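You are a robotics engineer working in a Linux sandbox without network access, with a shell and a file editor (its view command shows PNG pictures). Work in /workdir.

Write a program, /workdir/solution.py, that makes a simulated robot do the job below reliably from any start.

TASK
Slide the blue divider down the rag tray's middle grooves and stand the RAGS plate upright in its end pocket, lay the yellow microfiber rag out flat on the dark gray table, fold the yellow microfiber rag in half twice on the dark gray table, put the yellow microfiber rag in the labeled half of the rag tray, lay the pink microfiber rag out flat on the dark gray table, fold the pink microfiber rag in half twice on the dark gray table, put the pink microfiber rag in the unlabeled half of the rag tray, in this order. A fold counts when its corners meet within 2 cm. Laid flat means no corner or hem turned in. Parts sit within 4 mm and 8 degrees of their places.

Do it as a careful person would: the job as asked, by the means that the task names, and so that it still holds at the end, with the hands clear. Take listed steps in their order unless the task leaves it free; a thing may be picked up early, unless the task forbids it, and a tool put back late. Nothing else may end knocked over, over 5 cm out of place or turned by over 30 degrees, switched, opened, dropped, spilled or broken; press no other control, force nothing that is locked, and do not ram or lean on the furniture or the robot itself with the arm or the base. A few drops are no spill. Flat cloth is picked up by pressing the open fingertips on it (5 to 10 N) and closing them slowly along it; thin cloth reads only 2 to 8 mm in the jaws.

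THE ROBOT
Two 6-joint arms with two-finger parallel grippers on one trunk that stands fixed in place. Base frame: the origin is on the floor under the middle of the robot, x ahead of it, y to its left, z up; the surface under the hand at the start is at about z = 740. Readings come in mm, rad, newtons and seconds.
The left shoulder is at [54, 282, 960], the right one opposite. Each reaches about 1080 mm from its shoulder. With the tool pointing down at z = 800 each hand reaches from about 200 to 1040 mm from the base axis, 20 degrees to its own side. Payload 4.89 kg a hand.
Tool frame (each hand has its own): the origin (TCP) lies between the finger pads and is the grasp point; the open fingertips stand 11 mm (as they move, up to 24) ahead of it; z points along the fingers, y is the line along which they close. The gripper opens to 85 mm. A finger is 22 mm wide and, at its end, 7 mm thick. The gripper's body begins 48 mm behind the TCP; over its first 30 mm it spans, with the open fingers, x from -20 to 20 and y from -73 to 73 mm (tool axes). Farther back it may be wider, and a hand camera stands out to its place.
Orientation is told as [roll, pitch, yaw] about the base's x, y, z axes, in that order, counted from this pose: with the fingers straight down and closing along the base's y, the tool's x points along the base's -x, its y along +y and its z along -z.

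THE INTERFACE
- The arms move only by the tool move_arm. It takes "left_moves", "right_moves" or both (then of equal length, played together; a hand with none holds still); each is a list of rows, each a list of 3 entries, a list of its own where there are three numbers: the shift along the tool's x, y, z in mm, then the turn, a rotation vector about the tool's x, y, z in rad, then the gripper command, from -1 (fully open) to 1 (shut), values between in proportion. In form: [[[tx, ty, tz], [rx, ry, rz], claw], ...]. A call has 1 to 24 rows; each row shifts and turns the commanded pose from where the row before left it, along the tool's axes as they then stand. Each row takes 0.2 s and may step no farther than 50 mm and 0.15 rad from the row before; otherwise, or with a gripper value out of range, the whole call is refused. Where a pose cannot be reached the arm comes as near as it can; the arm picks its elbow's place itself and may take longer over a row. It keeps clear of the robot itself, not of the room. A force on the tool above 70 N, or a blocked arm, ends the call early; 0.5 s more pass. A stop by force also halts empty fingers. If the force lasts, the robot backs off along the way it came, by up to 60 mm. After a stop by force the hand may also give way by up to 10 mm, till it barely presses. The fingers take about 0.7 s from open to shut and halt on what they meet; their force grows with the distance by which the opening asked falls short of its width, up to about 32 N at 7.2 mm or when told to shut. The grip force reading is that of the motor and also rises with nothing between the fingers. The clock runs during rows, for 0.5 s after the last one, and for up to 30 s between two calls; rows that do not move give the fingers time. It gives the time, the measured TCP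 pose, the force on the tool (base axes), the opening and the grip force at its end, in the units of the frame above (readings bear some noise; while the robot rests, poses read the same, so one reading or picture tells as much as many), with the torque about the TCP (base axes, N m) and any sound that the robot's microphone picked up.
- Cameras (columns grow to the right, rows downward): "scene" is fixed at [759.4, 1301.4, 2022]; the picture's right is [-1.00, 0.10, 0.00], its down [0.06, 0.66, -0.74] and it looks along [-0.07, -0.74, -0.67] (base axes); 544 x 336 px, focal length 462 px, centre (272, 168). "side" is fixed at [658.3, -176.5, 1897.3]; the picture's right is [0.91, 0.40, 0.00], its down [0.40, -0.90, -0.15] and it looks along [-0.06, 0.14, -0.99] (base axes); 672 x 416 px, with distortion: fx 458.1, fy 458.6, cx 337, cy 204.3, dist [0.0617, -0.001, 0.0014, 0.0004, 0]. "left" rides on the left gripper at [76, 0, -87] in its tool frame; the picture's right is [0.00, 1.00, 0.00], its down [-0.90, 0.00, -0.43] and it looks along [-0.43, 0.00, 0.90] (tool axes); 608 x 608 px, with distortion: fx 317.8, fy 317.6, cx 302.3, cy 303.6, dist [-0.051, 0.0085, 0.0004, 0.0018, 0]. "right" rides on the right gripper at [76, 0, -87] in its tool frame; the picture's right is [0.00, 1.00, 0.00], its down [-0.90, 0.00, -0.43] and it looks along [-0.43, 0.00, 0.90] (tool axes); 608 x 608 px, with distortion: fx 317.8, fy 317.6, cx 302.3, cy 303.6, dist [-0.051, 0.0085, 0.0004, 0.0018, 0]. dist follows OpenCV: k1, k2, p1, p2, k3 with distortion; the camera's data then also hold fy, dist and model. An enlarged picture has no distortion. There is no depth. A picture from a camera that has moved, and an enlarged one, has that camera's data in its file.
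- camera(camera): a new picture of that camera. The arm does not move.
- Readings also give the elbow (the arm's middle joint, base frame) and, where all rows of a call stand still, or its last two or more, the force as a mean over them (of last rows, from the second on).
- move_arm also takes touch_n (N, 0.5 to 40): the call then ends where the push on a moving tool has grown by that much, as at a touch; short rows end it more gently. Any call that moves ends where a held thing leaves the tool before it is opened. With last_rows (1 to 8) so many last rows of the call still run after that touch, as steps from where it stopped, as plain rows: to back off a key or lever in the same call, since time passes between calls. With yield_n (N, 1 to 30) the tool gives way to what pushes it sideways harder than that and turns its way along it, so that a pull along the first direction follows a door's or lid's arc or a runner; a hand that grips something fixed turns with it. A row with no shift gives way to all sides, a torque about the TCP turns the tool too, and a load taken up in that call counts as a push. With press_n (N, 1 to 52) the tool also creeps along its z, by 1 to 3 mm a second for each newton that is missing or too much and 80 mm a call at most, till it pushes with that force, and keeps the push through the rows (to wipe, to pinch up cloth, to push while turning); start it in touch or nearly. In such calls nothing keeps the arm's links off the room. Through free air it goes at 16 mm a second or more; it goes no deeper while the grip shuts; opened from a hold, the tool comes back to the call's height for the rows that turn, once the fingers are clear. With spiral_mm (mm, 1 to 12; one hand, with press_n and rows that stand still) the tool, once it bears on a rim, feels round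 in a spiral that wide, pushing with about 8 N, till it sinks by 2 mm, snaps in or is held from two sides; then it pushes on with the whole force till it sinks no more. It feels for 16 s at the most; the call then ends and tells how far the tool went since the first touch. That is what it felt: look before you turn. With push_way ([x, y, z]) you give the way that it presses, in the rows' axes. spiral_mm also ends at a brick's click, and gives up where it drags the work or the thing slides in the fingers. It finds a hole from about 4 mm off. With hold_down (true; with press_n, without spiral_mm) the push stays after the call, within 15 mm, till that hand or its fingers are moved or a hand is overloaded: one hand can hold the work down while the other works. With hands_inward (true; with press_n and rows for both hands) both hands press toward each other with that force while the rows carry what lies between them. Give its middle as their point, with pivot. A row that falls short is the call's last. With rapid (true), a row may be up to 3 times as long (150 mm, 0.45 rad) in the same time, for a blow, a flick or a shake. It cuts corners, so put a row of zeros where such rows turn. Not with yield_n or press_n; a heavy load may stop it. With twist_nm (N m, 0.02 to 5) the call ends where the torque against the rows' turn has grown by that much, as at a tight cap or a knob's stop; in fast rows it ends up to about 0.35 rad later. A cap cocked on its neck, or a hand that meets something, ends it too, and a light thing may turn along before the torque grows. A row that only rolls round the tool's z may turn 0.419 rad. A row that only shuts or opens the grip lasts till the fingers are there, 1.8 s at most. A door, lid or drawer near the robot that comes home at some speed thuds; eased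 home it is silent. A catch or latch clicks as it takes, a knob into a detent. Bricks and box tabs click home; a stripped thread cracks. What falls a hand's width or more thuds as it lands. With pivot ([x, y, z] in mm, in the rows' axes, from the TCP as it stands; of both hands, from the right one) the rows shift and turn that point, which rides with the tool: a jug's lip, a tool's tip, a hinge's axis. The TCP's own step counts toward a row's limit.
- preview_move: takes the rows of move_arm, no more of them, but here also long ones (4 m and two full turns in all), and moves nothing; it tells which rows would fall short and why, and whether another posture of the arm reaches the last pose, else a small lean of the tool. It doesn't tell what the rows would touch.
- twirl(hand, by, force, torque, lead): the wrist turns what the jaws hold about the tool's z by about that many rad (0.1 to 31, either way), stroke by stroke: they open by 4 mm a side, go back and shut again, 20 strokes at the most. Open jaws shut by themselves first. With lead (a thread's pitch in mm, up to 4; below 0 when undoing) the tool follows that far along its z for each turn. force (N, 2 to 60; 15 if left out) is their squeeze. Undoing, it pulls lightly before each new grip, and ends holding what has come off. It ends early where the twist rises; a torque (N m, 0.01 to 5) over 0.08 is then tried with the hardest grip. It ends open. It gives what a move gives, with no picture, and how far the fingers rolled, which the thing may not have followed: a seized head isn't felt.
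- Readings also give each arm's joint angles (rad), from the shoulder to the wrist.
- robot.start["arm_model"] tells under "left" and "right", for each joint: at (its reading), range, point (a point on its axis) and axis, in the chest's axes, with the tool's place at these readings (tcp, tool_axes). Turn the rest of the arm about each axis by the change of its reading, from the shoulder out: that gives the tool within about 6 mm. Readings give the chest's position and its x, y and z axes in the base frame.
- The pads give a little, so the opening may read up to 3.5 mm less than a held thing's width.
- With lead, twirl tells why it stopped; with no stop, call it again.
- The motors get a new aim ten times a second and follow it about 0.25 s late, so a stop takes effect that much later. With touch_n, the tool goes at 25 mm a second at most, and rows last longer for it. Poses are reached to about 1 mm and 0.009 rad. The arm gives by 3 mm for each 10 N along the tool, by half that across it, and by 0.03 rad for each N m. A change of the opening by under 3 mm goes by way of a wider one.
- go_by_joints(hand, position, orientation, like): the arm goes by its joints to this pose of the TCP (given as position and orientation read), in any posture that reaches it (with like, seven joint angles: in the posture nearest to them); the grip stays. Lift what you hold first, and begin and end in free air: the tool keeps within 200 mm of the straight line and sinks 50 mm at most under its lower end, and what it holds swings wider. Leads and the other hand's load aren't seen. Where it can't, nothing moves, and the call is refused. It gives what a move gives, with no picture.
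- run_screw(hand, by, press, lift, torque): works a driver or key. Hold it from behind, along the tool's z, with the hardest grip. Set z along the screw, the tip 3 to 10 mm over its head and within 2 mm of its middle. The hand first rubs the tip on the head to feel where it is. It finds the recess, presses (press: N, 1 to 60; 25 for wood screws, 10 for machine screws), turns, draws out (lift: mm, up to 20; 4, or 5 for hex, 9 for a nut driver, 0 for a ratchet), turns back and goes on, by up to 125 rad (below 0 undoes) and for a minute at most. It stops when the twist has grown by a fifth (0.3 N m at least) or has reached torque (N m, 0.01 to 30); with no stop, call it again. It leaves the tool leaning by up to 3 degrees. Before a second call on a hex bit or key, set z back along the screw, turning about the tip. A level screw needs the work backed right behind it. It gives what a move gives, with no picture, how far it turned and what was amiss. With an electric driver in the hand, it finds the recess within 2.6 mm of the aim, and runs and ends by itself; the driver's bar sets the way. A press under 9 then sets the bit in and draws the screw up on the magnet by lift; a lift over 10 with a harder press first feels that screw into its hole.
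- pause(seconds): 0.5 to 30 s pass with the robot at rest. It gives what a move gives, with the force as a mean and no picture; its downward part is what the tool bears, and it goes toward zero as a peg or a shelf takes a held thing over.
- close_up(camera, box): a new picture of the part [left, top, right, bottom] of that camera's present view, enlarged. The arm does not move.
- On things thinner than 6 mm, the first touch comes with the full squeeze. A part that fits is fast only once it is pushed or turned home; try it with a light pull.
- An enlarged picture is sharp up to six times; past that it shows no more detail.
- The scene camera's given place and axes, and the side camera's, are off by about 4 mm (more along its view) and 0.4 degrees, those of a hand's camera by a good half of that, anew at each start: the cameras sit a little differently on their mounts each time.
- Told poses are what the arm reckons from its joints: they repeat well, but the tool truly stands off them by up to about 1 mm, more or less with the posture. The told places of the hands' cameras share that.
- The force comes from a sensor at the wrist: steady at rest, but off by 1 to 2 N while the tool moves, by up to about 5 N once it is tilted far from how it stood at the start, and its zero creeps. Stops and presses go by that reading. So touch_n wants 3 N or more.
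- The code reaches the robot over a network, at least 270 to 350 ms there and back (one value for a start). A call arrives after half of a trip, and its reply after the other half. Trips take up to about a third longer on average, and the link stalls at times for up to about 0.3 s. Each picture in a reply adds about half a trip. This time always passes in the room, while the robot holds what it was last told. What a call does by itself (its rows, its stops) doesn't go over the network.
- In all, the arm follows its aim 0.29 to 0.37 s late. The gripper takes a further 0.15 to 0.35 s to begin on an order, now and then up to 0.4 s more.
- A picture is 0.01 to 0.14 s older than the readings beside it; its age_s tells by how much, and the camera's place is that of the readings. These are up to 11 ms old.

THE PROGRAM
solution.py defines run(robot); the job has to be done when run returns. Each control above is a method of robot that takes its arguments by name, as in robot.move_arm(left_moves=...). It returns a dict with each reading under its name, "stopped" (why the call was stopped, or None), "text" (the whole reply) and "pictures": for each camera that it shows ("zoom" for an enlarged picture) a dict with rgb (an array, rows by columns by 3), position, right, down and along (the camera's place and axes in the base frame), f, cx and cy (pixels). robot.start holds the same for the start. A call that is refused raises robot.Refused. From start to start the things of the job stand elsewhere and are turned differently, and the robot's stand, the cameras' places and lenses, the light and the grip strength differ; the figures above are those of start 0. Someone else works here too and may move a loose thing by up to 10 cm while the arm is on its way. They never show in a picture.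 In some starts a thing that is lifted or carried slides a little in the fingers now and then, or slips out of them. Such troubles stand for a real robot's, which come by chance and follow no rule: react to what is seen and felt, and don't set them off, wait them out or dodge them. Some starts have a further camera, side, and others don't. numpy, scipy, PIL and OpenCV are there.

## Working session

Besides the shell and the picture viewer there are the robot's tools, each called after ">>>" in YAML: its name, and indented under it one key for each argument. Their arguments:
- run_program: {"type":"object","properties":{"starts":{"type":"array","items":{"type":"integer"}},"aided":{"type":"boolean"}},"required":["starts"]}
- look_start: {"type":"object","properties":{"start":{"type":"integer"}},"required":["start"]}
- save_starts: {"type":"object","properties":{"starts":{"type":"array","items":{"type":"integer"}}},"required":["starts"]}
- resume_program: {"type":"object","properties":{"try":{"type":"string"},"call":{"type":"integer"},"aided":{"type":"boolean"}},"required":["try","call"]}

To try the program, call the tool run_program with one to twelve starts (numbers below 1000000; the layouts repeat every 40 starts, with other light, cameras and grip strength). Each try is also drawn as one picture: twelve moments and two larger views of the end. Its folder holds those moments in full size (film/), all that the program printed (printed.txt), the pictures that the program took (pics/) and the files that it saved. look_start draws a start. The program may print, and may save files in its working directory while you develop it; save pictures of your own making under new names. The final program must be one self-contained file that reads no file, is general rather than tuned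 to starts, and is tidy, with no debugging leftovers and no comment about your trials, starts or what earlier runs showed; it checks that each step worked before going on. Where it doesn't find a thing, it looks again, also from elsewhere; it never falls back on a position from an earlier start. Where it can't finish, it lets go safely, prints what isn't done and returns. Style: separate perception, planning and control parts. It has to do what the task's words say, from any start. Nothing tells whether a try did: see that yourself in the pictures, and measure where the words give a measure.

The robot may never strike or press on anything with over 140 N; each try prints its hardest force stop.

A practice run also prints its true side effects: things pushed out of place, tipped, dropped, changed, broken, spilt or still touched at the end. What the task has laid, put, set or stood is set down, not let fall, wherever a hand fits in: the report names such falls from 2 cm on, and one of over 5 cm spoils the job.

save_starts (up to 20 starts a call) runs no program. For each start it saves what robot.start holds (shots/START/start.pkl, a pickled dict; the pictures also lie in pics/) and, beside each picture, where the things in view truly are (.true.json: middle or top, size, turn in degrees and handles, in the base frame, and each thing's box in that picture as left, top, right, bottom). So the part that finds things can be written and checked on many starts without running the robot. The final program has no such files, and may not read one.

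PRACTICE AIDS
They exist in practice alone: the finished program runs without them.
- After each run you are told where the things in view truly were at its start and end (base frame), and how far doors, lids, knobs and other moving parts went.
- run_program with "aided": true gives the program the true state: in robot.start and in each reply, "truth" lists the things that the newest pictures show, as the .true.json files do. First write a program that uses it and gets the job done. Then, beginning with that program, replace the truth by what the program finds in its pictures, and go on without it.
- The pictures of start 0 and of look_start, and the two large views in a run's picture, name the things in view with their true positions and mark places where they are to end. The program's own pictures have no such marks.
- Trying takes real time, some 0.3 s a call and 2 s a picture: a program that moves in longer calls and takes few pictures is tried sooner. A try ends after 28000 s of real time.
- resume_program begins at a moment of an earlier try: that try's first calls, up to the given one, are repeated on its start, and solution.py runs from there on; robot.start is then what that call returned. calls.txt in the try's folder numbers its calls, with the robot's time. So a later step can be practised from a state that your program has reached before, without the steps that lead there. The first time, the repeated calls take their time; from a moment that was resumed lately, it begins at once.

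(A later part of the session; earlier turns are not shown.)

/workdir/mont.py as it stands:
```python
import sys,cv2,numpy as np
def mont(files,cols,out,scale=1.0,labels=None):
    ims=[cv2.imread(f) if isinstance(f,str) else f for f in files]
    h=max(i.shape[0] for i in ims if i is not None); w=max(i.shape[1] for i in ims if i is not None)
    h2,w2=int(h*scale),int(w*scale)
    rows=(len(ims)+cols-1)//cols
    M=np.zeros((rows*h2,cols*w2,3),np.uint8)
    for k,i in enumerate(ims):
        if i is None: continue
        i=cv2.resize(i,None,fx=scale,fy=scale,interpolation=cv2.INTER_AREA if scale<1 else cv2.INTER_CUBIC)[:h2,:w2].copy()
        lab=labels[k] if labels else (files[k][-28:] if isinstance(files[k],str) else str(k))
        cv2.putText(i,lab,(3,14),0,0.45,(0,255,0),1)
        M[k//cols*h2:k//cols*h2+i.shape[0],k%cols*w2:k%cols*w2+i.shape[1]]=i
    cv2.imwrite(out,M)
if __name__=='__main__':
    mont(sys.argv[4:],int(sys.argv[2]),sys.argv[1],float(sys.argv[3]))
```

>>> run_program:
  starts: [0,1,2,3,40,41,42,43,80,81,82,83]
  aided: true

```text
start 0: the program ran to its end; ended at 80 s after 30 calls; force stops 0; side effects: none; picture: runs/007_start0/film.png
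truly, at the start (base frame, mm): rag tray middle [617.0, -273.0, 765.0], turned -9.0 degrees; tray divider middle [838.0, 7.0, 775.0], turned -99.0 degrees; label plate middle [794.0, 13.0, 775.0], turned -99.0 degrees; yellow microfiber rag middle [556.0, 321.0, 761.0], its own corners [[596.0, 382.0, 741.0], [510.0, 313.0, 748.0], [464.0, 215.0, 741.0], [642.0, 342.0, 744.0]], 31% lying open; dark gray table top [700.0, -5.0, 740.0], turned -90.0 degrees; labeled half of the rag tray top [602.0, -363.0, 743.0], turned -9.0 degrees; pink microfiber rag middle [807.0, 263.0, 764.0], its own corners [[825.0, 380.0, 741.0], [810.0, 277.0, 741.0], [911.0, 203.0, 761.0], [759.0, 257.0, 741.0]], 27% lying open; unlabeled half of the rag tray top [634.0, -174.0, 743.0], turned -9.0 degrees; divider holder middle [816.0, 10.0, 754.0], turned -99.0 degrees
truly, at the end (base frame, mm): rag tray middle [617.0, -273.0, 765.0], turned -9.0 degrees; tray divider middle [838.0, 7.0, 775.0], turned -99.0 degrees; label plate middle [794.0, 13.0, 775.0], turned -99.0 degrees; yellow microfiber rag middle [600.0, 106.0, 758.0], its own corners [[585.0, 67.0, 758.0], [533.0, 60.0, 741.0], [589.0, -7.0, 741.0], [600.0, 118.0, 741.0]], 24% lying open; dark gray table top [700.0, -5.0, 740.0], turned -90.0 degrees; labeled half of the rag tray top [602.0, -363.0, 743.0], turned -9.0 degrees; pink microfiber rag middle [806.0, 257.0, 757.0], its own corners [[852.0, 353.0, 741.0], [811.0, 273.0, 741.0], [913.0, 198.0, 746.0], [773.0, 256.0, 741.0]], 27% lying open; unlabeled half of the rag tray top [634.0, -174.0, 743.0], turned -9.0 degrees; divider holder middle [816.0, 10.0, 754.0], turned -99.0 degrees

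start 1: the program crashed; ended at 27 s after 11 calls; force stops 0; side effects: yellow rag is still touched; picture: runs/007_start1/film.png
truly, at the start (base frame, mm): rag tray middle [753.0, -412.0, 765.0], turned -83.0 degrees; tray divider middle [877.0, -129.0, 775.0], turned -71.0 degrees; label plate middle [836.0, -143.0, 775.0], turned -71.0 degrees; yellow microfiber rag middle [533.0, 157.0, 759.0], its own corners [[533.0, 233.0, 741.0], [498.0, 135.0, 743.0], [546.0, 9.0, 741.0], [589.0, 225.0, 743.0]], 30% lying open; dark gray table top [700.0, -105.0, 740.0], turned -90.0 degrees; labeled half of the rag tray top [662.0, -423.0, 743.0], turned -83.0 degrees; pink microfiber rag middle [757.0, 266.0, 761.0], its own corners [[822.0, 342.0, 741.0], [768.0, 272.0, 741.0], [840.0, 173.0, 741.0], [665.0, 192.0, 745.0]], 26% lying open; unlabeled half of the rag tray top [853.0, -400.0, 743.0], turned -83.0 degrees
truly, at the end (base frame, mm): rag tray middle [753.0, -412.0, 765.0], turned -83.0 degrees; tray divider middle [877.0, -129.0, 775.0], turned -71.0 degrees; label plate middle [836.0, -143.0, 775.0], turned -71.0 degrees; yellow microfiber rag middle [511.0, 118.0, 763.0], its own corners [[487.0, 178.0, 741.0], [385.0, 30.0, 703.0], [614.0, 41.0, 788.0], [612.0, 157.0, 783.0]], 49% lying open; dark gray table top [700.0, -105.0, 740.0], turned -90.0 degrees; labeled half of the rag tray top [662.0, -423.0, 743.0], turned -83.0 degrees; pink microfiber rag middle [760.0, 266.0, 755.0], its own corners [[830.0, 348.0, 741.0], [776.0, 267.0, 741.0], [839.0, 173.0, 741.0], [670.0, 186.0, 745.0]], 27% lying open; unlabeled half of the rag tray top [853.0, -400.0, 743.0], turned -83.0 degrees; divider holder middle [857.0, -136.0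, 754.0], turned -71.0 degrees
Traceback (most recent call last):
  File "solution.py", line 7, in run
    s.park(); s.spread(w,off); s.unpinch(w+8,F)
              ~~~~~~~~^^^^^^^
  File "/workdir/dev/exp.py", line 50, in spread
    A.go(**way,speed=180,log='lay')
    ~~~~^^^^^^^^^^^^^^^^^^^^^^^^^^^
  File "/workdir/dev/lib.py", line 60, in go
    s.last=r=s.robot.move_arm(**args,**kw)
             ~~~~~~~~~~~~~~~~^^^^^^^^^^^^^
Refused: row 1 steps farther than a row can; nothing moved

start 2: the program ran to its end; ended at 83 s after 30 calls; force stops 0; side effects: none; picture: runs/007_start2/film.png
truly, at the start (base frame, mm): rag tray middle [715.0, -385.0, 765.0], turned -33.0 degrees; tray divider middle [869.0, -21.0, 775.0], turned -83.0 degrees; label plate middle [825.0, -26.0, 775.0], turned -83.0 degrees; yellow microfiber rag middle [539.0, 327.0, 760.0], its own corners [[536.0, 416.0, 741.0], [493.0, 324.0, 741.0], [516.0, 176.0, 741.0], [589.0, 387.0, 742.0]], 30% lying open; dark gray table top [700.0, -5.0, 740.0], turned -90.0 degrees; labeled half of the rag tray top [665.0, -462.0, 743.0], turned -33.0 degrees; pink microfiber rag middle [835.0, 343.0, 762.0], its own corners [[784.0, 451.0, 741.0], [821.0, 342.0, 741.0], [956.0, 310.0, 745.0], [775.0, 317.0, 741.0]], 24% lying open; unlabeled half of the rag tray top [769.0, -300.0, 743.0], turned -33.0 degrees
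truly, at the end (base frame, mm): rag tray middle [715.0, -385.0, 765.0], turned -33.0 degrees; tray divider middle [869.0, -21.0, 775.0], turned -83.0 degrees; label plate middle [825.0, -26.0, 775.0], turned -83.0 degrees; yellow microfiber rag middle [589.0, 100.0, 752.0], its own corners [[525.0, 63.0, 741.0], [537.0, 51.0, 741.0], [547.0, 11.0, 743.0], [547.0, 61.0, 741.0]], 27% lying open; dark gray table top [700.0, -5.0, 740.0], turned -90.0 degrees; labeled half of the rag tray top [665.0, -462.0, 743.0], turned -33.0 degrees; pink microfiber rag middle [874.0, 475.0, 765.0], its own corners [[891.0, 513.0, 741.0], [862.0, 443.0, 741.0], [967.0, 513.0, 741.0], [811.0, 446.0, 741.0]], 16% lying open; unlabeled half of the rag tray top [769.0, -300.0, 743.0], turned -33.0 degrees; divider holder middle [847.0, -24.0, 754.0], turned -83.0 degrees

start 3: the program ran to its end; ended at 74 s after 30 calls; force stops 1, the hardest at 70 N; side effects: none; picture: runs/007_start3/film.png
truly, at the start (base frame, mm): rag tray middle [766.0, -413.0, 765.0], turned 83.0 degrees; tray divider middle [908.0, -7.0, 775.0], turned -86.0 degrees; label plate middle [864.0, -10.0, 775.0], turned -86.0 degrees; yellow microfiber rag middle [617.0, 240.0, 758.0], its own corners [[654.0, 318.0, 741.0], [562.0, 261.0, 741.0], [574.0, 95.0, 741.0], [688.0, 288.0, 741.0]], 31% lying open; dark gray table top [800.0, -55.0, 740.0], turned -90.0 degrees; labeled half of the rag tray top [856.0, -424.0, 743.0], turned 83.0 degrees; pink microfiber rag middle [847.0, 234.0, 764.0], its own corners [[825.0, 339.0, 741.0], [861.0, 236.0, 741.0], [950.0, 196.0, 741.0], [761.0, 220.0, 741.0]], 23% lying open; unlabeled half of the rag tray top [666.0, -400.0, 743.0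], turned 83.0 degrees; divider holder middle [886.0, -8.0, 754.0], turned -86.0 degrees
truly, at the end (base frame, mm): rag tray middle [766.0, -413.0, 765.0], turned 83.0 degrees; tray divider middle [908.0, -7.0, 775.0], turned -86.0 degrees; label plate middle [864.0, -10.0, 775.0], turned -86.0 degrees; yellow microfiber rag middle [647.0, 252.0, 774.0], its own corners [[641.0, 291.0, 741.0], [611.0, 211.0, 741.0], [673.0, 185.0, 741.0], [646.0, 267.0, 741.0]], 17% lying open; dark gray table top [800.0, -55.0, 740.0], turned -90.0 degrees; labeled half of the rag tray top [856.0, -424.0, 743.0], turned 83.0 degrees; pink microfiber rag middle [983.0, 427.0, 768.0], its own corners [[1044.0, 463.0, 742.0], [1000.0, 434.0, 743.0], [1067.0, 402.0, 741.0], [906.0, 438.0, 741.0]], 17% lying open; unlabeled half of the rag tray top [666.0, -400.0, 743.0], turned 83.0 degrees; divider holder middle [886.0, -8.0, 754.0], turned -86.0 degrees

start 40: the program ran to its end; ended at 43 s after 15 calls; force stops 0; side effects: none; picture: runs/007_start40/film.png
truly, at the start (base frame, mm): rag tray middle [617.0, -273.0, 765.0], turned -9.0 degrees; tray divider middle [838.0, 7.0, 775.0], turned -99.0 degrees; label plate middle [794.0, 13.0, 775.0], turned -99.0 degrees; yellow microfiber rag middle [556.0, 321.0, 761.0], its own corners [[596.0, 382.0, 741.0], [510.0, 313.0, 748.0], [464.0, 215.0, 741.0], [642.0, 342.0, 744.0]], 31% lying open; dark gray table top [700.0, -5.0, 740.0], turned -90.0 degrees; labeled half of the rag tray top [602.0, -363.0, 743.0], turned -9.0 degrees; pink microfiber rag middle [807.0, 263.0, 764.0], its own corners [[825.0, 380.0, 741.0], [810.0, 277.0, 741.0], [911.0, 203.0, 761.0], [759.0, 257.0, 741.0]],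 27% lying open; unlabeled half of the rag tray top [634.0, -174.0, 743.0], turned -9.0 degrees
truly, at the end (base frame, mm): rag tray middle [617.0, -273.0, 765.0], turned -9.0 degrees; tray divider middle [838.0, 7.0, 775.0], turned -99.0 degrees; label plate middle [794.0, 13.0, 775.0], turned -99.0 degrees; yellow microfiber rag middle [615.0, 128.0, 750.0], its own corners [[588.0, 251.0, 741.0], [459.0, 25.0, 743.0], [734.0, 32.0, 744.0], [724.0, 219.0, 741.0]], 66% lying open; dark gray table top [700.0, -5.0, 740.0], turned -90.0 degrees; labeled half of the rag tray top [602.0, -363.0, 743.0], turned -9.0 degrees; pink microfiber rag middle [806.0, 260.0, 757.0], its own corners [[836.0, 382.0, 741.0], [810.0, 272.0, 741.0], [911.0, 202.0, 760.0], [773.0, 256.0, 741.0]], 28% lying open; unlabeled half of the rag tray top [634.0, -174.0, 743.0], turned -9.0 degrees; divider holder middle [816.0, 10.0, 754.0], turned -99.0 degrees

start 41: the program ran to its end; ended at 37 s after 14 calls; force stops 1, the hardest at 77 N; side effects: none; picture: runs/007_start41/film.png
truly, at the start (base frame, mm): rag tray middle [753.0, -412.0, 765.0], turned -83.0 degrees; tray divider middle [877.0, -129.0, 775.0], turned -71.0 degrees; label plate middle [836.0, -143.0, 775.0], turned -71.0 degrees; yellow microfiber rag middle [533.0, 157.0, 759.0], its own corners [[533.0, 233.0, 741.0], [498.0, 135.0, 743.0], [546.0, 9.0, 741.0], [589.0, 225.0, 743.0]], 30% lying open; dark gray table top [700.0, -105.0, 740.0], turned -90.0 degrees; labeled half of the rag tray top [662.0, -423.0, 743.0], turned -83.0 degrees; pink microfiber rag middle [757.0, 266.0, 761.0], its own corners [[822.0, 342.0, 741.0], [768.0, 272.0, 741.0], [840.0, 173.0, 741.0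], [665.0, 192.0, 745.0]], 26% lying open; unlabeled half of the rag tray top [853.0, -400.0, 743.0], turned -83.0 degrees; divider holder middle [857.0, -136.0, 754.0], turned -71.0 degrees
truly, at the end (base frame, mm): rag tray middle [753.0, -412.0, 765.0], turned -83.0 degrees; tray divider middle [877.0, -129.0, 775.0], turned -71.0 degrees; label plate middle [836.0, -143.0, 775.0], turned -71.0 degrees; yellow microfiber rag middle [610.0, 140.0, 749.0], its own corners [[548.0, 175.0, 741.0], [448.0, 45.0, 746.0], [720.0, 78.0, 741.0], [720.0, 214.0, 741.0]], 60% lying open; dark gray table top [700.0, -105.0, 740.0], turned -90.0 degrees; labeled half of the rag tray top [662.0, -423.0, 743.0], turned -83.0 degrees; pink microfiber rag middle [765.0, 272.0, 756.0], its own corners [[821.0, 349.0, 741.0], [778.0, 271.0, 742.0], [842.0, 170.0, 741.0], [701.0, 209.0, 750.0]], 23% lying open; unlabeled half of the rag tray top [853.0, -400.0, 743.0], turned -83.0 degrees; divider holder middle [857.0, -136.0, 754.0], turned -71.0 degrees

start 42: the program ran to its end; ended at 52 s after 14 calls; force stops 0; side effects: none; picture: runs/007_start42/film.png
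truly, at the start (base frame, mm): rag tray middle [715.0, -385.0, 765.0], turned -33.0 degrees; tray divider middle [869.0, -21.0, 775.0], turned -83.0 degrees; label plate middle [825.0, -26.0, 775.0], turned -83.0 degrees; yellow microfiber rag middle [539.0, 327.0, 760.0], its own corners [[536.0, 416.0, 741.0], [493.0, 324.0, 741.0], [516.0, 176.0, 741.0], [589.0, 387.0, 742.0]], 30% lying open; dark gray table top [700.0, -5.0, 740.0], turned -90.0 degrees; labeled half of the rag tray top [665.0, -462.0, 743.0], turned -33.0 degrees; pink microfiber rag middle [835.0, 343.0, 762.0], its own corners [[784.0, 451.0, 741.0], [821.0, 342.0, 741.0], [956.0, 310.0, 745.0], [775.0, 317.0, 741.0]], 24% lying open; unlabeled half of the rag tray top [769.0, -300.0, 743.0], turned -33.0 degrees
truly, at the end (base frame, mm): rag tray middle [715.0, -385.0, 765.0], turned -33.0 degrees; tray divider middle [869.0, -21.0, 775.0], turned -83.0 degrees; label plate middle [825.0, -26.0, 775.0], turned -83.0 degrees; yellow microfiber rag middle [571.0, 266.0, 752.0], its own corners [[528.0, 322.0, 741.0], [403.0, 175.0, 752.0], [535.0, 250.0, 752.0], [714.0, 283.0, 742.0]], 38% lying open; dark gray table top [700.0, -5.0, 740.0], turned -90.0 degrees; labeled half of the rag tray top [665.0, -462.0, 743.0], turned -33.0 degrees; pink microfiber rag middle [875.0, 475.0, 766.0], its own corners [[825.0, 525.0, 741.0], [880.0, 429.0, 741.0], [978.0, 480.0, 741.0], [819.0, 427.0, 741.0]], 17% lying open; unlabeled half of the rag tray top [769.0, -300.0, 743.0], turned -33.0 degrees; divider holder middle [847.0, -24.0, 754.0], turned -83.0 degrees

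start 43: the program ran to its end; ended at 38 s after 14 calls; force stops 0; side effects: none; picture: runs/007_start43/film.png
truly, at the start (base frame, mm): rag tray middle [766.0, -413.0, 765.0], turned 83.0 degrees; tray divider middle [908.0, -7.0, 775.0], turned -86.0 degrees; label plate middle [864.0, -10.0, 775.0], turned -86.0 degrees; yellow microfiber rag middle [617.0, 240.0, 758.0], its own corners [[654.0, 318.0, 741.0], [562.0, 261.0, 741.0], [574.0, 95.0, 741.0], [688.0, 288.0, 741.0]], 31% lying open; dark gray table top [800.0, -55.0, 740.0], turned -90.0 degrees; labeled half of the rag tray top [856.0, -424.0, 743.0], turned 83.0 degrees; pink microfiber rag middle [847.0, 234.0, 764.0], its own corners [[825.0, 339.0, 741.0], [861.0, 236.0, 741.0], [950.0, 196.0, 741.0], [761.0, 220.0, 741.0]], 23% lying open; unlabeled half of the rag tray top [666.0, -400.0, 743.0], turned 83.0 degrees; divider holder middle [886.0, -8.0, 754.0], turned -86.0 degrees
truly, at the end (base frame, mm): rag tray middle [766.0, -413.0, 765.0], turned 83.0 degrees; tray divider middle [908.0, -7.0, 775.0], turned -86.0 degrees; label plate middle [864.0, -10.0, 775.0], turned -86.0 degrees; yellow microfiber rag middle [710.0, 265.0, 744.0], its own corners [[562.0, 391.0, 747.0], [577.0, 184.0, 741.0], [821.0, 133.0, 741.0], [830.0, 375.0, 741.0]], 69% lying open; dark gray table top [800.0, -55.0, 740.0], turned -90.0 degrees; labeled half of the rag tray top [856.0, -424.0, 743.0], turned 83.0 degrees; pink microfiber rag middle [990.0, 423.0, 762.0], its own corners [[1080.0, 459.0, 754.0], [1023.0, 404.0, 741.0], [1056.0, 401.0, 741.0], [905.0, 439.0, 741.0]], 20% lying open; unlabeled half of the rag tray top [666.0, -400.0, 743.0], turned 83.0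 degrees; divider holder middle [886.0, -8.0, 754.0], turned -86.0 degrees

start 80: the program ran to its end; ended at 79 s after 30 calls; force stops 0; side effects: none; picture: runs/007_start80/film.png
truly, at the start (base frame, mm): rag tray middle [617.0, -273.0, 765.0], turned -9.0 degrees; tray divider middle [838.0, 7.0, 775.0], turned -99.0 degrees; label plate middle [794.0, 13.0, 775.0], turned -99.0 degrees; yellow microfiber rag middle [556.0, 321.0, 761.0], its own corners [[596.0, 382.0, 741.0], [510.0, 313.0, 748.0], [464.0, 215.0, 741.0], [642.0, 342.0, 744.0]], 31% lying open; dark gray table top [700.0, -5.0, 740.0], turned -90.0 degrees; labeled half of the rag tray top [602.0, -363.0, 743.0], turned -9.0 degrees; pink microfiber rag middle [807.0, 263.0, 764.0], its own corners [[825.0, 380.0, 741.0], [810.0, 277.0, 741.0], [911.0, 203.0, 761.0], [759.0, 257.0, 741.0]], 27% lying open; unlabeled half of the rag tray top [634.0, -174.0, 743.0], turned -9.0 degrees
truly, at the end (base frame, mm): rag tray middle [617.0, -273.0, 765.0], turned -9.0 degrees; tray divider middle [838.0, 7.0, 775.0], turned -99.0 degrees; label plate middle [794.0, 13.0, 775.0], turned -99.0 degrees; yellow microfiber rag middle [563.0, 90.0, 753.0], its own corners [[474.0, 60.0, 741.0], [506.0, 44.0, 748.0], [515.0, 26.0, 750.0], [576.0, 123.0, 741.0]], 25% lying open; dark gray table top [700.0, -5.0, 740.0], turned -90.0 degrees; labeled half of the rag tray top [602.0, -363.0, 743.0], turned -9.0 degrees; pink microfiber rag middle [806.0, 260.0, 755.0], its own corners [[844.0, 379.0, 741.0], [810.0, 275.0, 741.0], [913.0, 201.0, 746.0], [762.0, 253.0, 741.0]], 29% lying open; unlabeled half of the rag tray top [634.0, -174.0, 743.0], turned -9.0 degrees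; divider holder middle [816.0, 10.0, 754.0], turned -99.0 degrees

start 81: the program ran to its end; ended at 80 s after 30 calls; force stops 0; side effects: none; picture: runs/007_start81/film.png
truly, at the start (base frame, mm): rag tray middle [753.0, -412.0, 765.0], turned -83.0 degrees; tray divider middle [877.0, -129.0, 775.0], turned -71.0 degrees; label plate middle [836.0, -143.0, 775.0], turned -71.0 degrees; yellow microfiber rag middle [533.0, 157.0, 759.0], its own corners [[533.0, 233.0, 741.0], [498.0, 135.0, 743.0], [546.0, 9.0, 741.0], [589.0, 225.0, 743.0]], 30% lying open; dark gray table top [700.0, -105.0, 740.0], turned -90.0 degrees; labeled half of the rag tray top [662.0, -423.0, 743.0], turned -83.0 degrees; pink microfiber rag middle [757.0, 266.0, 761.0], its own corners [[822.0, 342.0, 741.0], [768.0, 272.0, 741.0], [840.0, 173.0, 741.0], [665.0, 192.0, 745.0]], 26% lying open; unlabeled half of the rag tray top [853.0, -400.0, 743.0], turned -83.0 degrees; divider holder middle [857.0, -136.0, 754.0], turned -71.0 degrees
truly, at the end (base frame, mm): rag tray middle [753.0, -412.0, 765.0], turned -83.0 degrees; tray divider middle [877.0, -129.0, 775.0], turned -71.0 degrees; label plate middle [836.0, -143.0, 775.0], turned -71.0 degrees; yellow microfiber rag middle [557.0, 88.0, 748.0], its own corners [[472.0, 38.0, 741.0], [496.0, 26.0, 755.0], [511.0, -11.0, 749.0], [493.0, 30.0, 751.0]], 28% lying open; dark gray table top [700.0, -105.0, 740.0], turned -90.0 degrees; labeled half of the rag tray top [662.0, -423.0, 743.0], turned -83.0 degrees; pink microfiber rag middle [772.0, 282.0, 756.0], its own corners [[829.0, 358.0, 741.0], [790.0, 282.0, 741.0], [839.0, 169.0, 741.0], [675.0, 206.0, 746.0]], 27% lying open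; unlabeled half of the rag tray top [853.0, -400.0, 743.0], turned -83.0 degrees; divider holder middle [857.0, -136.0, 754.0], turned -71.0 degrees

start 82: the program ran to its end; ended at 78 s after 30 calls; force stops 0; side effects: none; picture: runs/007_start82/film.png
truly, at the start (base frame, mm): rag tray middle [715.0, -385.0, 765.0], turned -33.0 degrees; tray divider middle [869.0, -21.0, 775.0], turned -83.0 degrees; label plate middle [825.0, -26.0, 775.0], turned -83.0 degrees; yellow microfiber rag middle [539.0, 328.0, 760.0], its own corners [[536.0, 416.0, 741.0], [493.0, 324.0, 741.0], [516.0, 176.0, 741.0], [589.0, 387.0, 742.0]], 30% lying open; dark gray table top [700.0, -5.0, 740.0], turned -90.0 degrees; labeled half of the rag tray top [666.0, -462.0, 743.0], turned -33.0 degrees; pink microfiber rag middle [834.0, 343.0, 762.0], its own corners [[784.0, 451.0, 741.0], [821.0, 343.0, 741.0], [956.0, 311.0, 745.0], [775.0, 318.0, 741.0]], 24% lying open; unlabeled half of the rag tray top [769.0, -300.0, 743.0], turned -33.0 degrees; divider holder middle [847.0, -23.0, 754.0], turned -83.0 degrees
truly, at the end (base frame, mm): rag tray middle [715.0, -385.0, 765.0], turned -33.0 degrees; tray divider middle [869.0, -21.0, 775.0], turned -83.0 degrees; label plate middle [825.0, -26.0, 775.0], turned -83.0 degrees; yellow microfiber rag middle [576.0, 85.0, 754.0], its own corners [[512.0, 68.0, 741.0], [495.0, 52.0, 745.0], [571.0, -38.0, 741.0], [575.0, 114.0, 742.0]], 25% lying open; dark gray table top [700.0, -5.0, 740.0], turned -90.0 degrees; labeled half of the rag tray top [666.0, -462.0, 743.0], turned -33.0 degrees; pink microfiber rag middle [839.0, 349.0, 758.0], its own corners [[781.0, 460.0, 741.0], [820.0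, 342.0, 741.0], [956.0, 313.0, 748.0], [772.0, 323.0, 741.0]], 24% lying open; unlabeled half of the rag tray top [769.0, -300.0, 743.0], turned -33.0 degrees; divider holder middle [847.0, -23.0, 754.0], turned -83.0 degrees

start 83: the program ran to its end; ended at 75 s after 30 calls; force stops 1, the hardest at 70 N; side effects: yellow rag is still touched; picture: runs/007_start83/film.png
truly, at the start (base frame, mm): rag tray middle [766.0, -413.0, 765.0], turned 83.0 degrees; tray divider middle [908.0, -7.0, 775.0], turned -86.0 degrees; label plate middle [864.0, -10.0, 775.0], turned -86.0 degrees; yellow microfiber rag middle [617.0, 240.0, 758.0], its own corners [[654.0, 318.0, 741.0], [562.0, 261.0, 741.0], [574.0, 95.0, 741.0], [688.0, 288.0, 741.0]], 31% lying open; dark gray table top [800.0, -55.0, 740.0], turned -90.0 degrees; labeled half of the rag tray top [856.0, -424.0, 743.0], turned 83.0 degrees; pink microfiber rag middle [847.0, 234.0, 764.0], its own corners [[825.0, 339.0, 741.0], [861.0, 236.0, 741.0], [950.0, 196.0, 741.0], [761.0, 220.0, 741.0]], 23% lying open; unlabeled half of the rag tray top [666.0, -400.0, 743.0], turned 83.0 degrees
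truly, at the end (base frame, mm): rag tray middle [766.0, -413.0, 765.0], turned 83.0 degrees; tray divider middle [908.0, -7.0, 775.0], turned -86.0 degrees; label plate middle [864.0, -10.0, 775.0], turned -86.0 degrees; yellow microfiber rag middle [651.0, 222.0, 814.0], its own corners [[634.0, 258.0, 741.0], [619.0, 190.0, 758.0], [645.0, 179.0, 746.0], [675.0, 244.0, 758.0]], 13% lying open; dark gray table top [800.0, -55.0, 740.0], turned -90.0 degrees; labeled half of the rag tray top [856.0, -424.0, 743.0], turned 83.0 degrees; pink microfiber rag middle [981.0, 432.0, 769.0], its own corners [[1020.0, 479.0, 742.0], [1004.0, 431.0, 742.0], [1074.0, 397.0, 741.0], [896.0, 433.0, 741.0]], 19% lying open; unlabeled half of the rag tray top [666.0, -400.0, 743.0], turned 83.0 degrees; divider holder middle [886.0, -8.0, 754.0], turned -86.0 degrees
```

```bash
cd /workdir; python3 mont.py v/a.png 6 0.42 runs/007_start{0,2,3,40,41,42,43,80,81,82,83}/d.png; python3 mont.py v/b.png 7 0.37 runs/007_start{0,2,3,80,81,82,83}/e.png runs/007_start{0,2,3,80,81,82,83}/f.png runs/007_start{0,2,3,80,81,82,83}/g.png runs/007_start{0,2,3,80,81,82,83}/h.png; grep -h "^TOP.* [dfh] \|^D " runs/007*/log.txt; grep -h "stopped\|reach" runs/007*/log.txt | grep -v spread | cut -c1-300
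```

```text
D 0 189.0
TOP 0 d 0.9 762.0 [[466.0, 295.0, 751.0], [448.0, 2.0, 745.0], [730.0, 14.0, 741.0], [685.0, 234.0, 741.0]] [228, 294, 282, 225]
TOP 0 f 0.54 755.0 [[534.0, 304.0, 749.0], [494.0, 11.0, 741.0], [526.0, -4.0, 746.0], [558.0, 279.0, 741.0]] [36, 296, 36, 285]
TOP 0 h 0.24 782.0 [[585.0, 67.0, 758.0], [533.0, 60.0, 741.0], [589.0, -7.0, 741.0], [600.0, 118.0, 741.0]] [56, 55, 87, 125]
D 1 106.0
D 2 204.3
TOP 2 d 0.94 759.0 [[455.0, 261.0, 744.0], [451.0, -32.0, 741.0], [699.0, -6.0, 741.0], [727.0, 235.0, 742.0]] [273, 293, 249, 243]
TOP 2 f 0.53 755.0 [[516.0, 269.0, 741.0], [527.0, -19.0, 741.0], [532.0, -38.0, 747.0], [529.0, 249.0, 741.0]] [24, 288, 21, 287]
TOP 2 h 0.27 766.0 [[525.0, 63.0, 741.0], [537.0, 51.0, 741.0], [547.0, 11.0, 743.0], [547.0, 61.0, 741.0]] [22, 17, 41, 50]
D 3 205.0
TOP 3 d 0.95 760.0 [[573.0, 466.0, 748.0], [535.0, 176.0, 741.0], [821.0, 148.0, 741.0], [839.0, 422.0, 743.0]] [270, 293, 287, 275]
TOP 3 f 0.47 763.0 [[638.0, 441.0, 741.0], [576.0, 166.0, 741.0], [584.0, 169.0, 741.0], [625.0, 452.0, 743.0]] [17, 282, 9, 286]
TOP 3 h 0.17 853.0 [[641.0, 291.0, 741.0], [611.0, 211.0, 741.0], [673.0, 185.0, 741.0], [646.0, 267.0, 741.0]] [25, 85, 67, 86]
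D 40 134.70000000000002
TOP 40 d 0.66 779.0 [[588.0, 251.0, 741.0], [459.0, 25.0, 743.0], [734.0, 32.0, 744.0], [724.0, 219.0, 741.0]] [140, 260, 275, 187]
D 41 134.6769962756701
TOP 41 d 0.6 783.0 [[548.0, 175.0, 741.0], [448.0, 45.0, 746.0], [720.0, 78.0, 741.0], [720.0, 214.0, 741.0]] [176, 164, 274, 136]
D 42 331.2
TOP 42 d 0.38 780.0 [[528.0, 322.0, 741.0], [403.0, 175.0, 752.0], [535.0, 250.0, 752.0], [714.0, 283.0, 742.0]] [190, 193, 152, 182]
D 43 159.49782451243786
TOP 43 d 0.69 762.0 [[562.0, 391.0, 747.0], [577.0, 184.0, 741.0], [821.0, 133.0, 741.0], [830.0, 375.0, 741.0]] [269, 208, 249, 242]
D 80 238.5
TOP 80 d 0.98 752.0 [[429.0, 285.0, 750.0], [423.0, -7.0, 742.0], [715.0, -9.0, 741.0], [708.0, 262.0, 750.0]] [280, 292, 292, 271]
TOP 80 f 0.52 765.0 [[497.0, 277.0, 765.0], [484.0, -11.0, 753.0], [488.0, -13.0, 750.0], [497.0, 266.0, 741.0]] [26, 289, 5, 279]
TOP 80 h 0.25 785.0 [[474.0, 60.0, 741.0], [506.0, 44.0, 748.0], [515.0, 26.0, 750.0], [576.0, 123.0, 741.0]] [120, 36, 20, 115]
D 81 247.2
TOP 81 d 0.98 756.0 [[426.0, 259.0, 743.0], [429.0, -31.0, 747.0], [715.0, -36.0, 741.0], [706.0, 238.0, 755.0]] [281, 290, 286, 275]
TOP 81 f 0.52 760.0 [[489.0, 252.0, 760.0], [491.0, -34.0, 757.0], [500.0, -42.0, 751.0], [496.0, 235.0, 741.0]] [26, 286, 13, 277]
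TOP 81 h 0.28 779.0 [[472.0, 38.0, 741.0], [496.0, 26.0, 755.0], [511.0, -11.0, 749.0], [493.0, 30.0, 751.0]] [25, 30, 40, 45]
D 82 242.1
TOP 82 d 0.97 749.0 [[439.0, 274.0, 744.0], [423.0, -15.0, 741.0], [707.0, -39.0, 745.0], [709.0, 233.0, 741.0]] [273, 289, 285, 272]
TOP 82 f 0.52 754.0 [[497.0, 267.0, 746.0], [484.0, -22.0, 741.0], [489.0, -30.0, 741.0], [518.0, 250.0, 747.0]] [27, 289, 9, 282]
TOP 82 h 0.25 780.0 [[512.0, 68.0, 741.0], [495.0, 52.0, 745.0], [571.0, -38.0, 741.0], [575.0, 114.0, 742.0]] [78, 24, 118, 152]
D 83 243.7
TOP 83 d 0.98 752.0 [[528.0, 437.0, 749.0], [526.0, 146.0, 741.0], [813.0, 139.0, 745.0], [796.0, 405.0, 741.0]] [270, 291, 287, 267]
TOP 83 f 0.48 761.0 [[573.0, 437.0, 741.0], [573.0, 151.0, 745.0], [571.0, 142.0, 750.0], [598.0, 407.0, 747.0]] [40, 286, 10, 266]
TOP 83 h 0.13 909.0 [[634.0, 257.0, 741.0], [615.0, 189.0, 757.0], [643.0, 177.0, 746.0], [674.0, 242.0, 758.0]] [46, 72, 32, 73]
[19.2 +1.5 real 9] lift n=13 l [591.7, 168.6, 856.8] F[11.1, 51.0, 8.3] w2.5 r [578.0, 59.0, 859.9] F[-11.7, -50.7, -9.6] w2.0 left hand out of reach, approached as far as the arm can: row 3 (row 3: the arm would meet the other arm; short by 46.0 mm and 0.0 rad) right hand out of reach, approached a
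[55.2 +2.7 real 9] lay n=12 l [689.1, 419.5, 819.2] F[0.3, 2.1, 0.3] w2.0 r [650.8, 192.3, 827.5] F[1.0, 0.7, -0.7] w2.0 right hand out of reach, approached as far as the arm can: row 6 (row 6: joint 3 at its end (1 is at the shoulder); short by 10.0 mm and 0.07 rad)
[57.0 +1.8 real 5] release n=5 l [717.8, 416.0, 804.4] F[0.0, 2.2, -0.1] w8.0 r [653.7, 190.9, 825.4] F[1.2, 0.3, -0.1] w8.0 right hand out of reach, approached as far as the arm can: row 1 (row 1: joint 3 at its end (1 is at the shoulder); short by 33.0 mm and 0.0 rad)
[58.8 +1.8 real 1] view n=6 l [717.8, 415.9, 899.9] F[0.3, 2.4, -0.4] w22.0 r [651.6, 189.6, 849.9] F[0.8, 1.0, -0.9] w22.0 right hand out of reach, approached as far as the arm can: row 1 (row 1: joint 3 at its end (1 is at the shoulder); short by 50.0 mm and 0.0 rad)
[68.4 +2.7 real 9] raise n=10 l [653.4, 232.9, 923.5] F[1.1, 6.5, 1.0] w7.6 left hand out of reach, approached as far as the arm can: row 9 (row 9: the arm would meet the other arm; short by 16.0 mm and 0.0 rad)
[70.0 +1.6 real 3] lay n=13 l [653.5, 232.9, 923.7] F[1.0, 7.8, 1.3] w7.6 left hand out of reach, approached as far as the arm can: row 1 (row 1: the arm would meet the other arm; short by 20.0 mm and 0.0 rad)
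[71.3 +1.3 real 4] release n=7 l [654.2, 244.4, 906.0] F[-0.8, -0.4, -0.4] w8.4 stops so far: 1, the hardest at 70 N stopped in row 3 (left hand): the force on the tool passed its limit at 70 N (the readings are from after the stop); the commanded pose is now the measured one
[73.1 +1.8 real 3] view n=5 l [660.9, 249.8, 915.2] F[15.2, 17.1, 15.4] w10.8 r [658.0, 193.6, 863.0] F[-14.7, -17.3, -16.5] w78.0 right hand out of reach, approached as far as the arm can: row 1 (row 1: joint 3 at its end (1 is at the shoulder); short by 31.0 mm and 0.0 rad) stops so far: 1, the ha
[19.6 +2.5 real 12] pinch n=7 r [538.8, 223.0, 766.1] F[-0.5, -0.4, 2.1] w10.8 l [589.8, 298.0, 765.6] F[-0.7, 0.4, 3.5] w22.9 the right wrist leant on something, up to 46 N hardest press of base, trunk or arm so far: 43 N stops so far: 1 stopped in row 7 (right hand): the arm was blocked (hand on t
[20.5 +0.9 real 5] lift n=19 l [589.9, 297.9, 766.1] F[0.6, 0.2, 0.7] w4.3 r [538.8, 222.8, 766.5] F[-0.2, -0.5, 0.1] w5.3 hardest press of base, trunk or arm so far: 43 N stops so far: 2 stopped in row 1 (left hand): the arm was blocked (arm near the other arm); the commanded pose is now the measur
[18.9 +2.4 real 10] pinch n=7 r [578.9, 55.4, 766.7] F[-0.9, 0.4, 4.6] w31.4 l [596.3, 170.4, 767.8] F[0.7, 1.1, 3.4] w21.1 stops so far: 1, the hardest at 77 N stopped in row 7 (right hand): the force on the tool passed its limit at 77 N (the readings are from after the stop) (hand on the other arm
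[21.1 +1.0 real 6] lift n=14 l [576.8, 316.5, 766.3] F[0.2, -0.4, 0.7] w2.7 r [568.0, 232.3, 767.0] F[0.0, 0.5, 3.0] w1.6 stops so far: 1 stopped in row 2 (left hand): the arm was blocked (hand on the other arm); the commanded pose is now the measured one
[56.8 +2.9 real 10] lay n=12 l [647.9, 405.2, 819.7] F[-0.7, 0.7, 0.1] w2.0 r [644.0, 174.8, 824.3] F[0.5, -0.1, 0.3] w2.0 right hand out of reach, approached as far as the arm can: row 6 (row 6: joint 3 at its end (1 is at the shoulder); short by 4.0 mm and 0.017 rad)
[58.6 +1.8 real 6] release n=5 l [677.8, 405.6, 803.9] F[-0.8, 1.0, 0.1] w7.9 r [646.6, 174.2, 821.5] F[0.6, 0.1, 0.5] w6.5 right hand out of reach, approached as far as the arm can: row 1 (row 1: joint 3 at its end (1 is at the shoulder); short by 31.0 mm and 0.0 rad)
[60.4 +1.8 real 2] view n=6 l [677.9, 405.0, 899.9] F[0.5, 0.8, -0.5] w22.0 r [645.2, 172.3, 843.9] F[0.8, -0.5, -0.1] w22.3 right hand out of reach, approached as far as the arm can: row 1 (row 1: joint 3 at its end (1 is at the shoulder); short by 56.0 mm and 0.0 rad)
[70.0 +3.0 real 12] raise n=10 l [642.2, 201.8, 924.0] F[24.0, 32.2, -0.4] w9.2 left hand out of reach, approached as far as the arm can: row 10 (row 10: the arm would meet the other arm; short by 19.0 mm and 0.0 rad)
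[71.6 +1.6 real 5] lay n=13 l [642.5, 203.1, 922.0] F[22.1, 40.2, 8.5] w7.6 left hand out of reach, approached as far as the arm can: row 1 (row 1: the arm would meet the other arm; short by 13.0 mm and 0.0 rad)
[73.0 +1.4 real 5] release n=7 l [638.3, 218.8, 899.6] F[1.2, 1.2, 1.0] w13.1 stops so far: 1, the hardest at 70 N stopped in row 3 (right hand): the force on the tool passed its limit at 70 N (the readings are from after the stop) (hand on the other arm); the commanded pose is now the measured one
[74.8 +1.8 real 6] view n=6 l [645.2, 222.5, 919.2] F[12.6, 12.6, 42.8] w12.4 r [657.2, 184.3, 834.6] F[-12.4, -13.6, -43.5] w78.8 right hand out of reach, approached as far as the arm can: row 1 (row 1: joint 3 at its end (1 is at the shoulder); short by 34.0 mm and 0.0 rad) stops so far: 1, the ha
```

View /workdir/v/a.png

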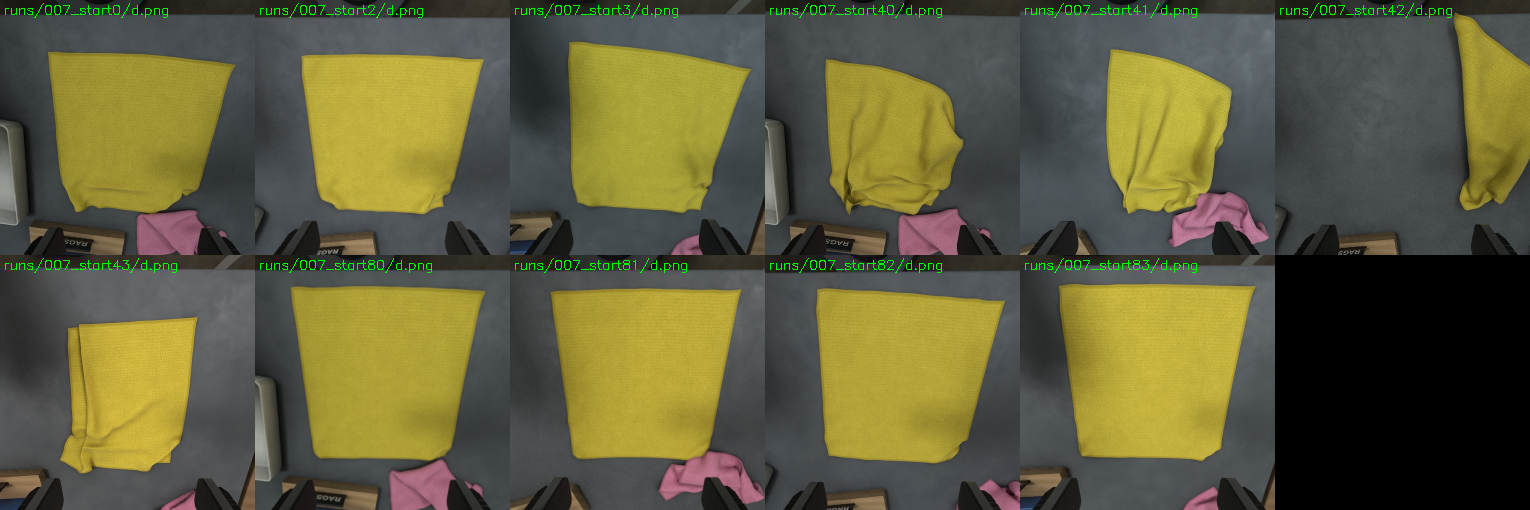

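View /workdir/v/b.png

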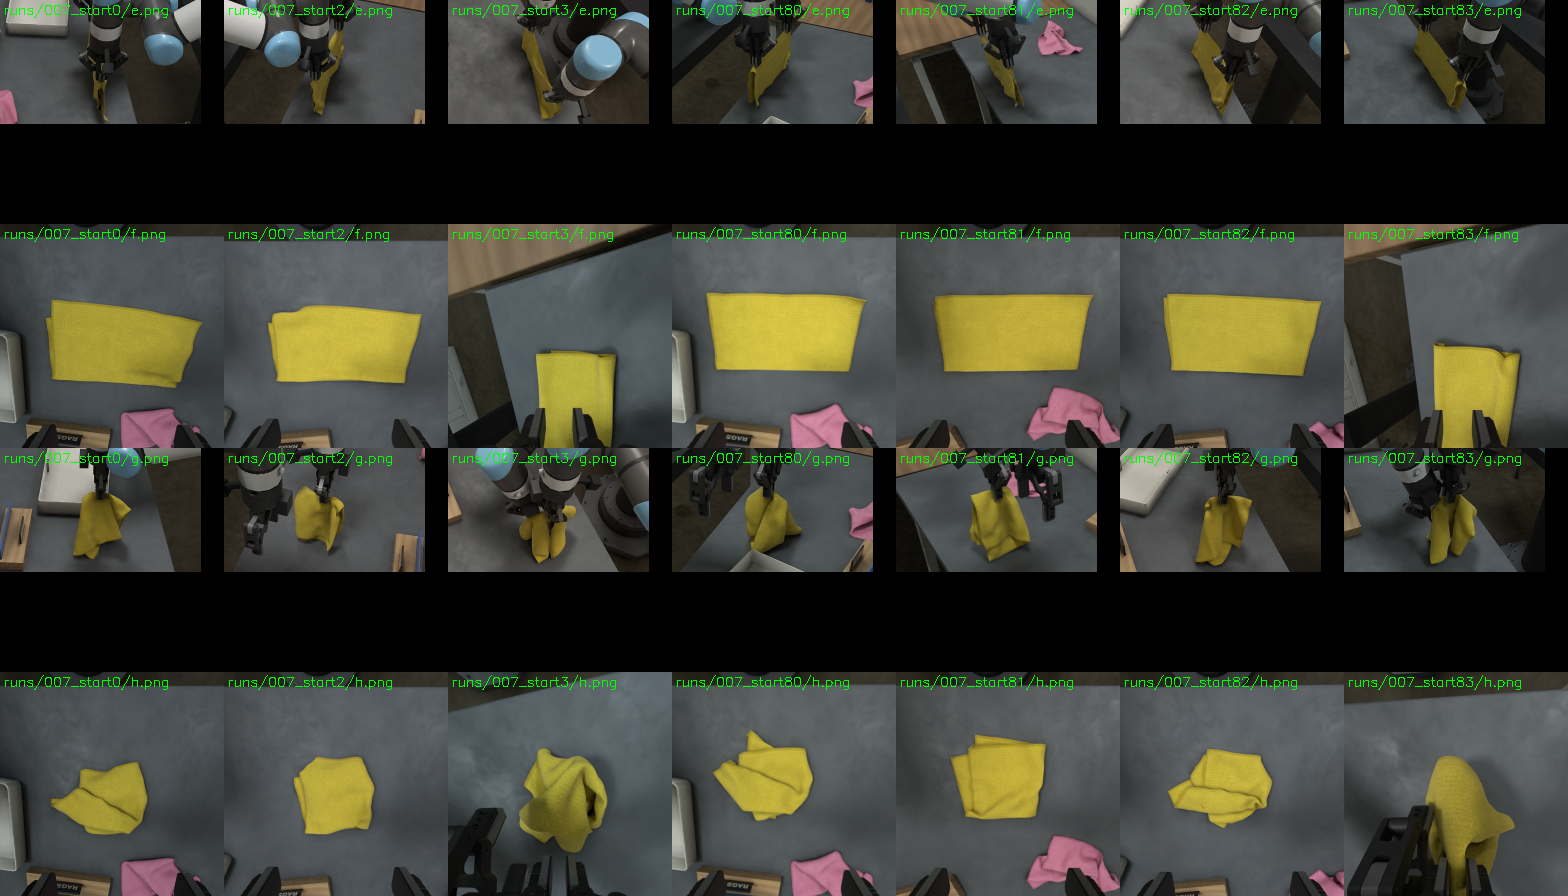

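```bash
cd /workdir; python3 - <<'E'
import cv2,sys
from mont import mont
ims=[];lab=[]
for n in (80,81,82,83):
    a=cv2.imread(f'runs/007_start{n}/d.png'); ims+= [a[410:530,110:230],a[410:530,420:540],a[40:160,480:600]]; lab+=[f'{n} d']*3
for n in (80,81,82):
    a=cv2.imread(f'runs/007_start{n}/f.png'); ims+= [a[160:280,70:190],a[160:280,440:560]]; lab+=[f'{n} f']*2
mont(ims,6,'v/a.png',2.0,lab)
E
cat runs/007_start80/calls.txt | cut -c1-120 | head -32
```

```text
1 2.7 s move_arm
2 5.4 s move_arm
3 10.4 s move_arm
4 13.6 s move_arm
5 13.9 s close_up
6 17.6 s move_arm
7 21.4 s move_arm
8 26.4 s move_arm
9 29.1 s move_arm
10 33.7 s move_arm
11 36.7 s move_arm
12 38.2 s move_arm
13 40.1 s move_arm
14 40.4 s close_up
15 43.3 s move_arm
16 47.2 s move_arm
17 50.0 s move_arm
18 50.4 s close_up
19 54.0 s move_arm
20 56.1 s move_arm
21 58.5 s move_arm
22 58.8 s close_up
23 61.2 s move_arm
24 66.2 s move_arm
25 69.3 s move_arm
26 69.7 s close_up
27 73.6 s move_arm
28 75.7 s move_arm
29 78.0 s move_arm
30 78.4 s close_up
```

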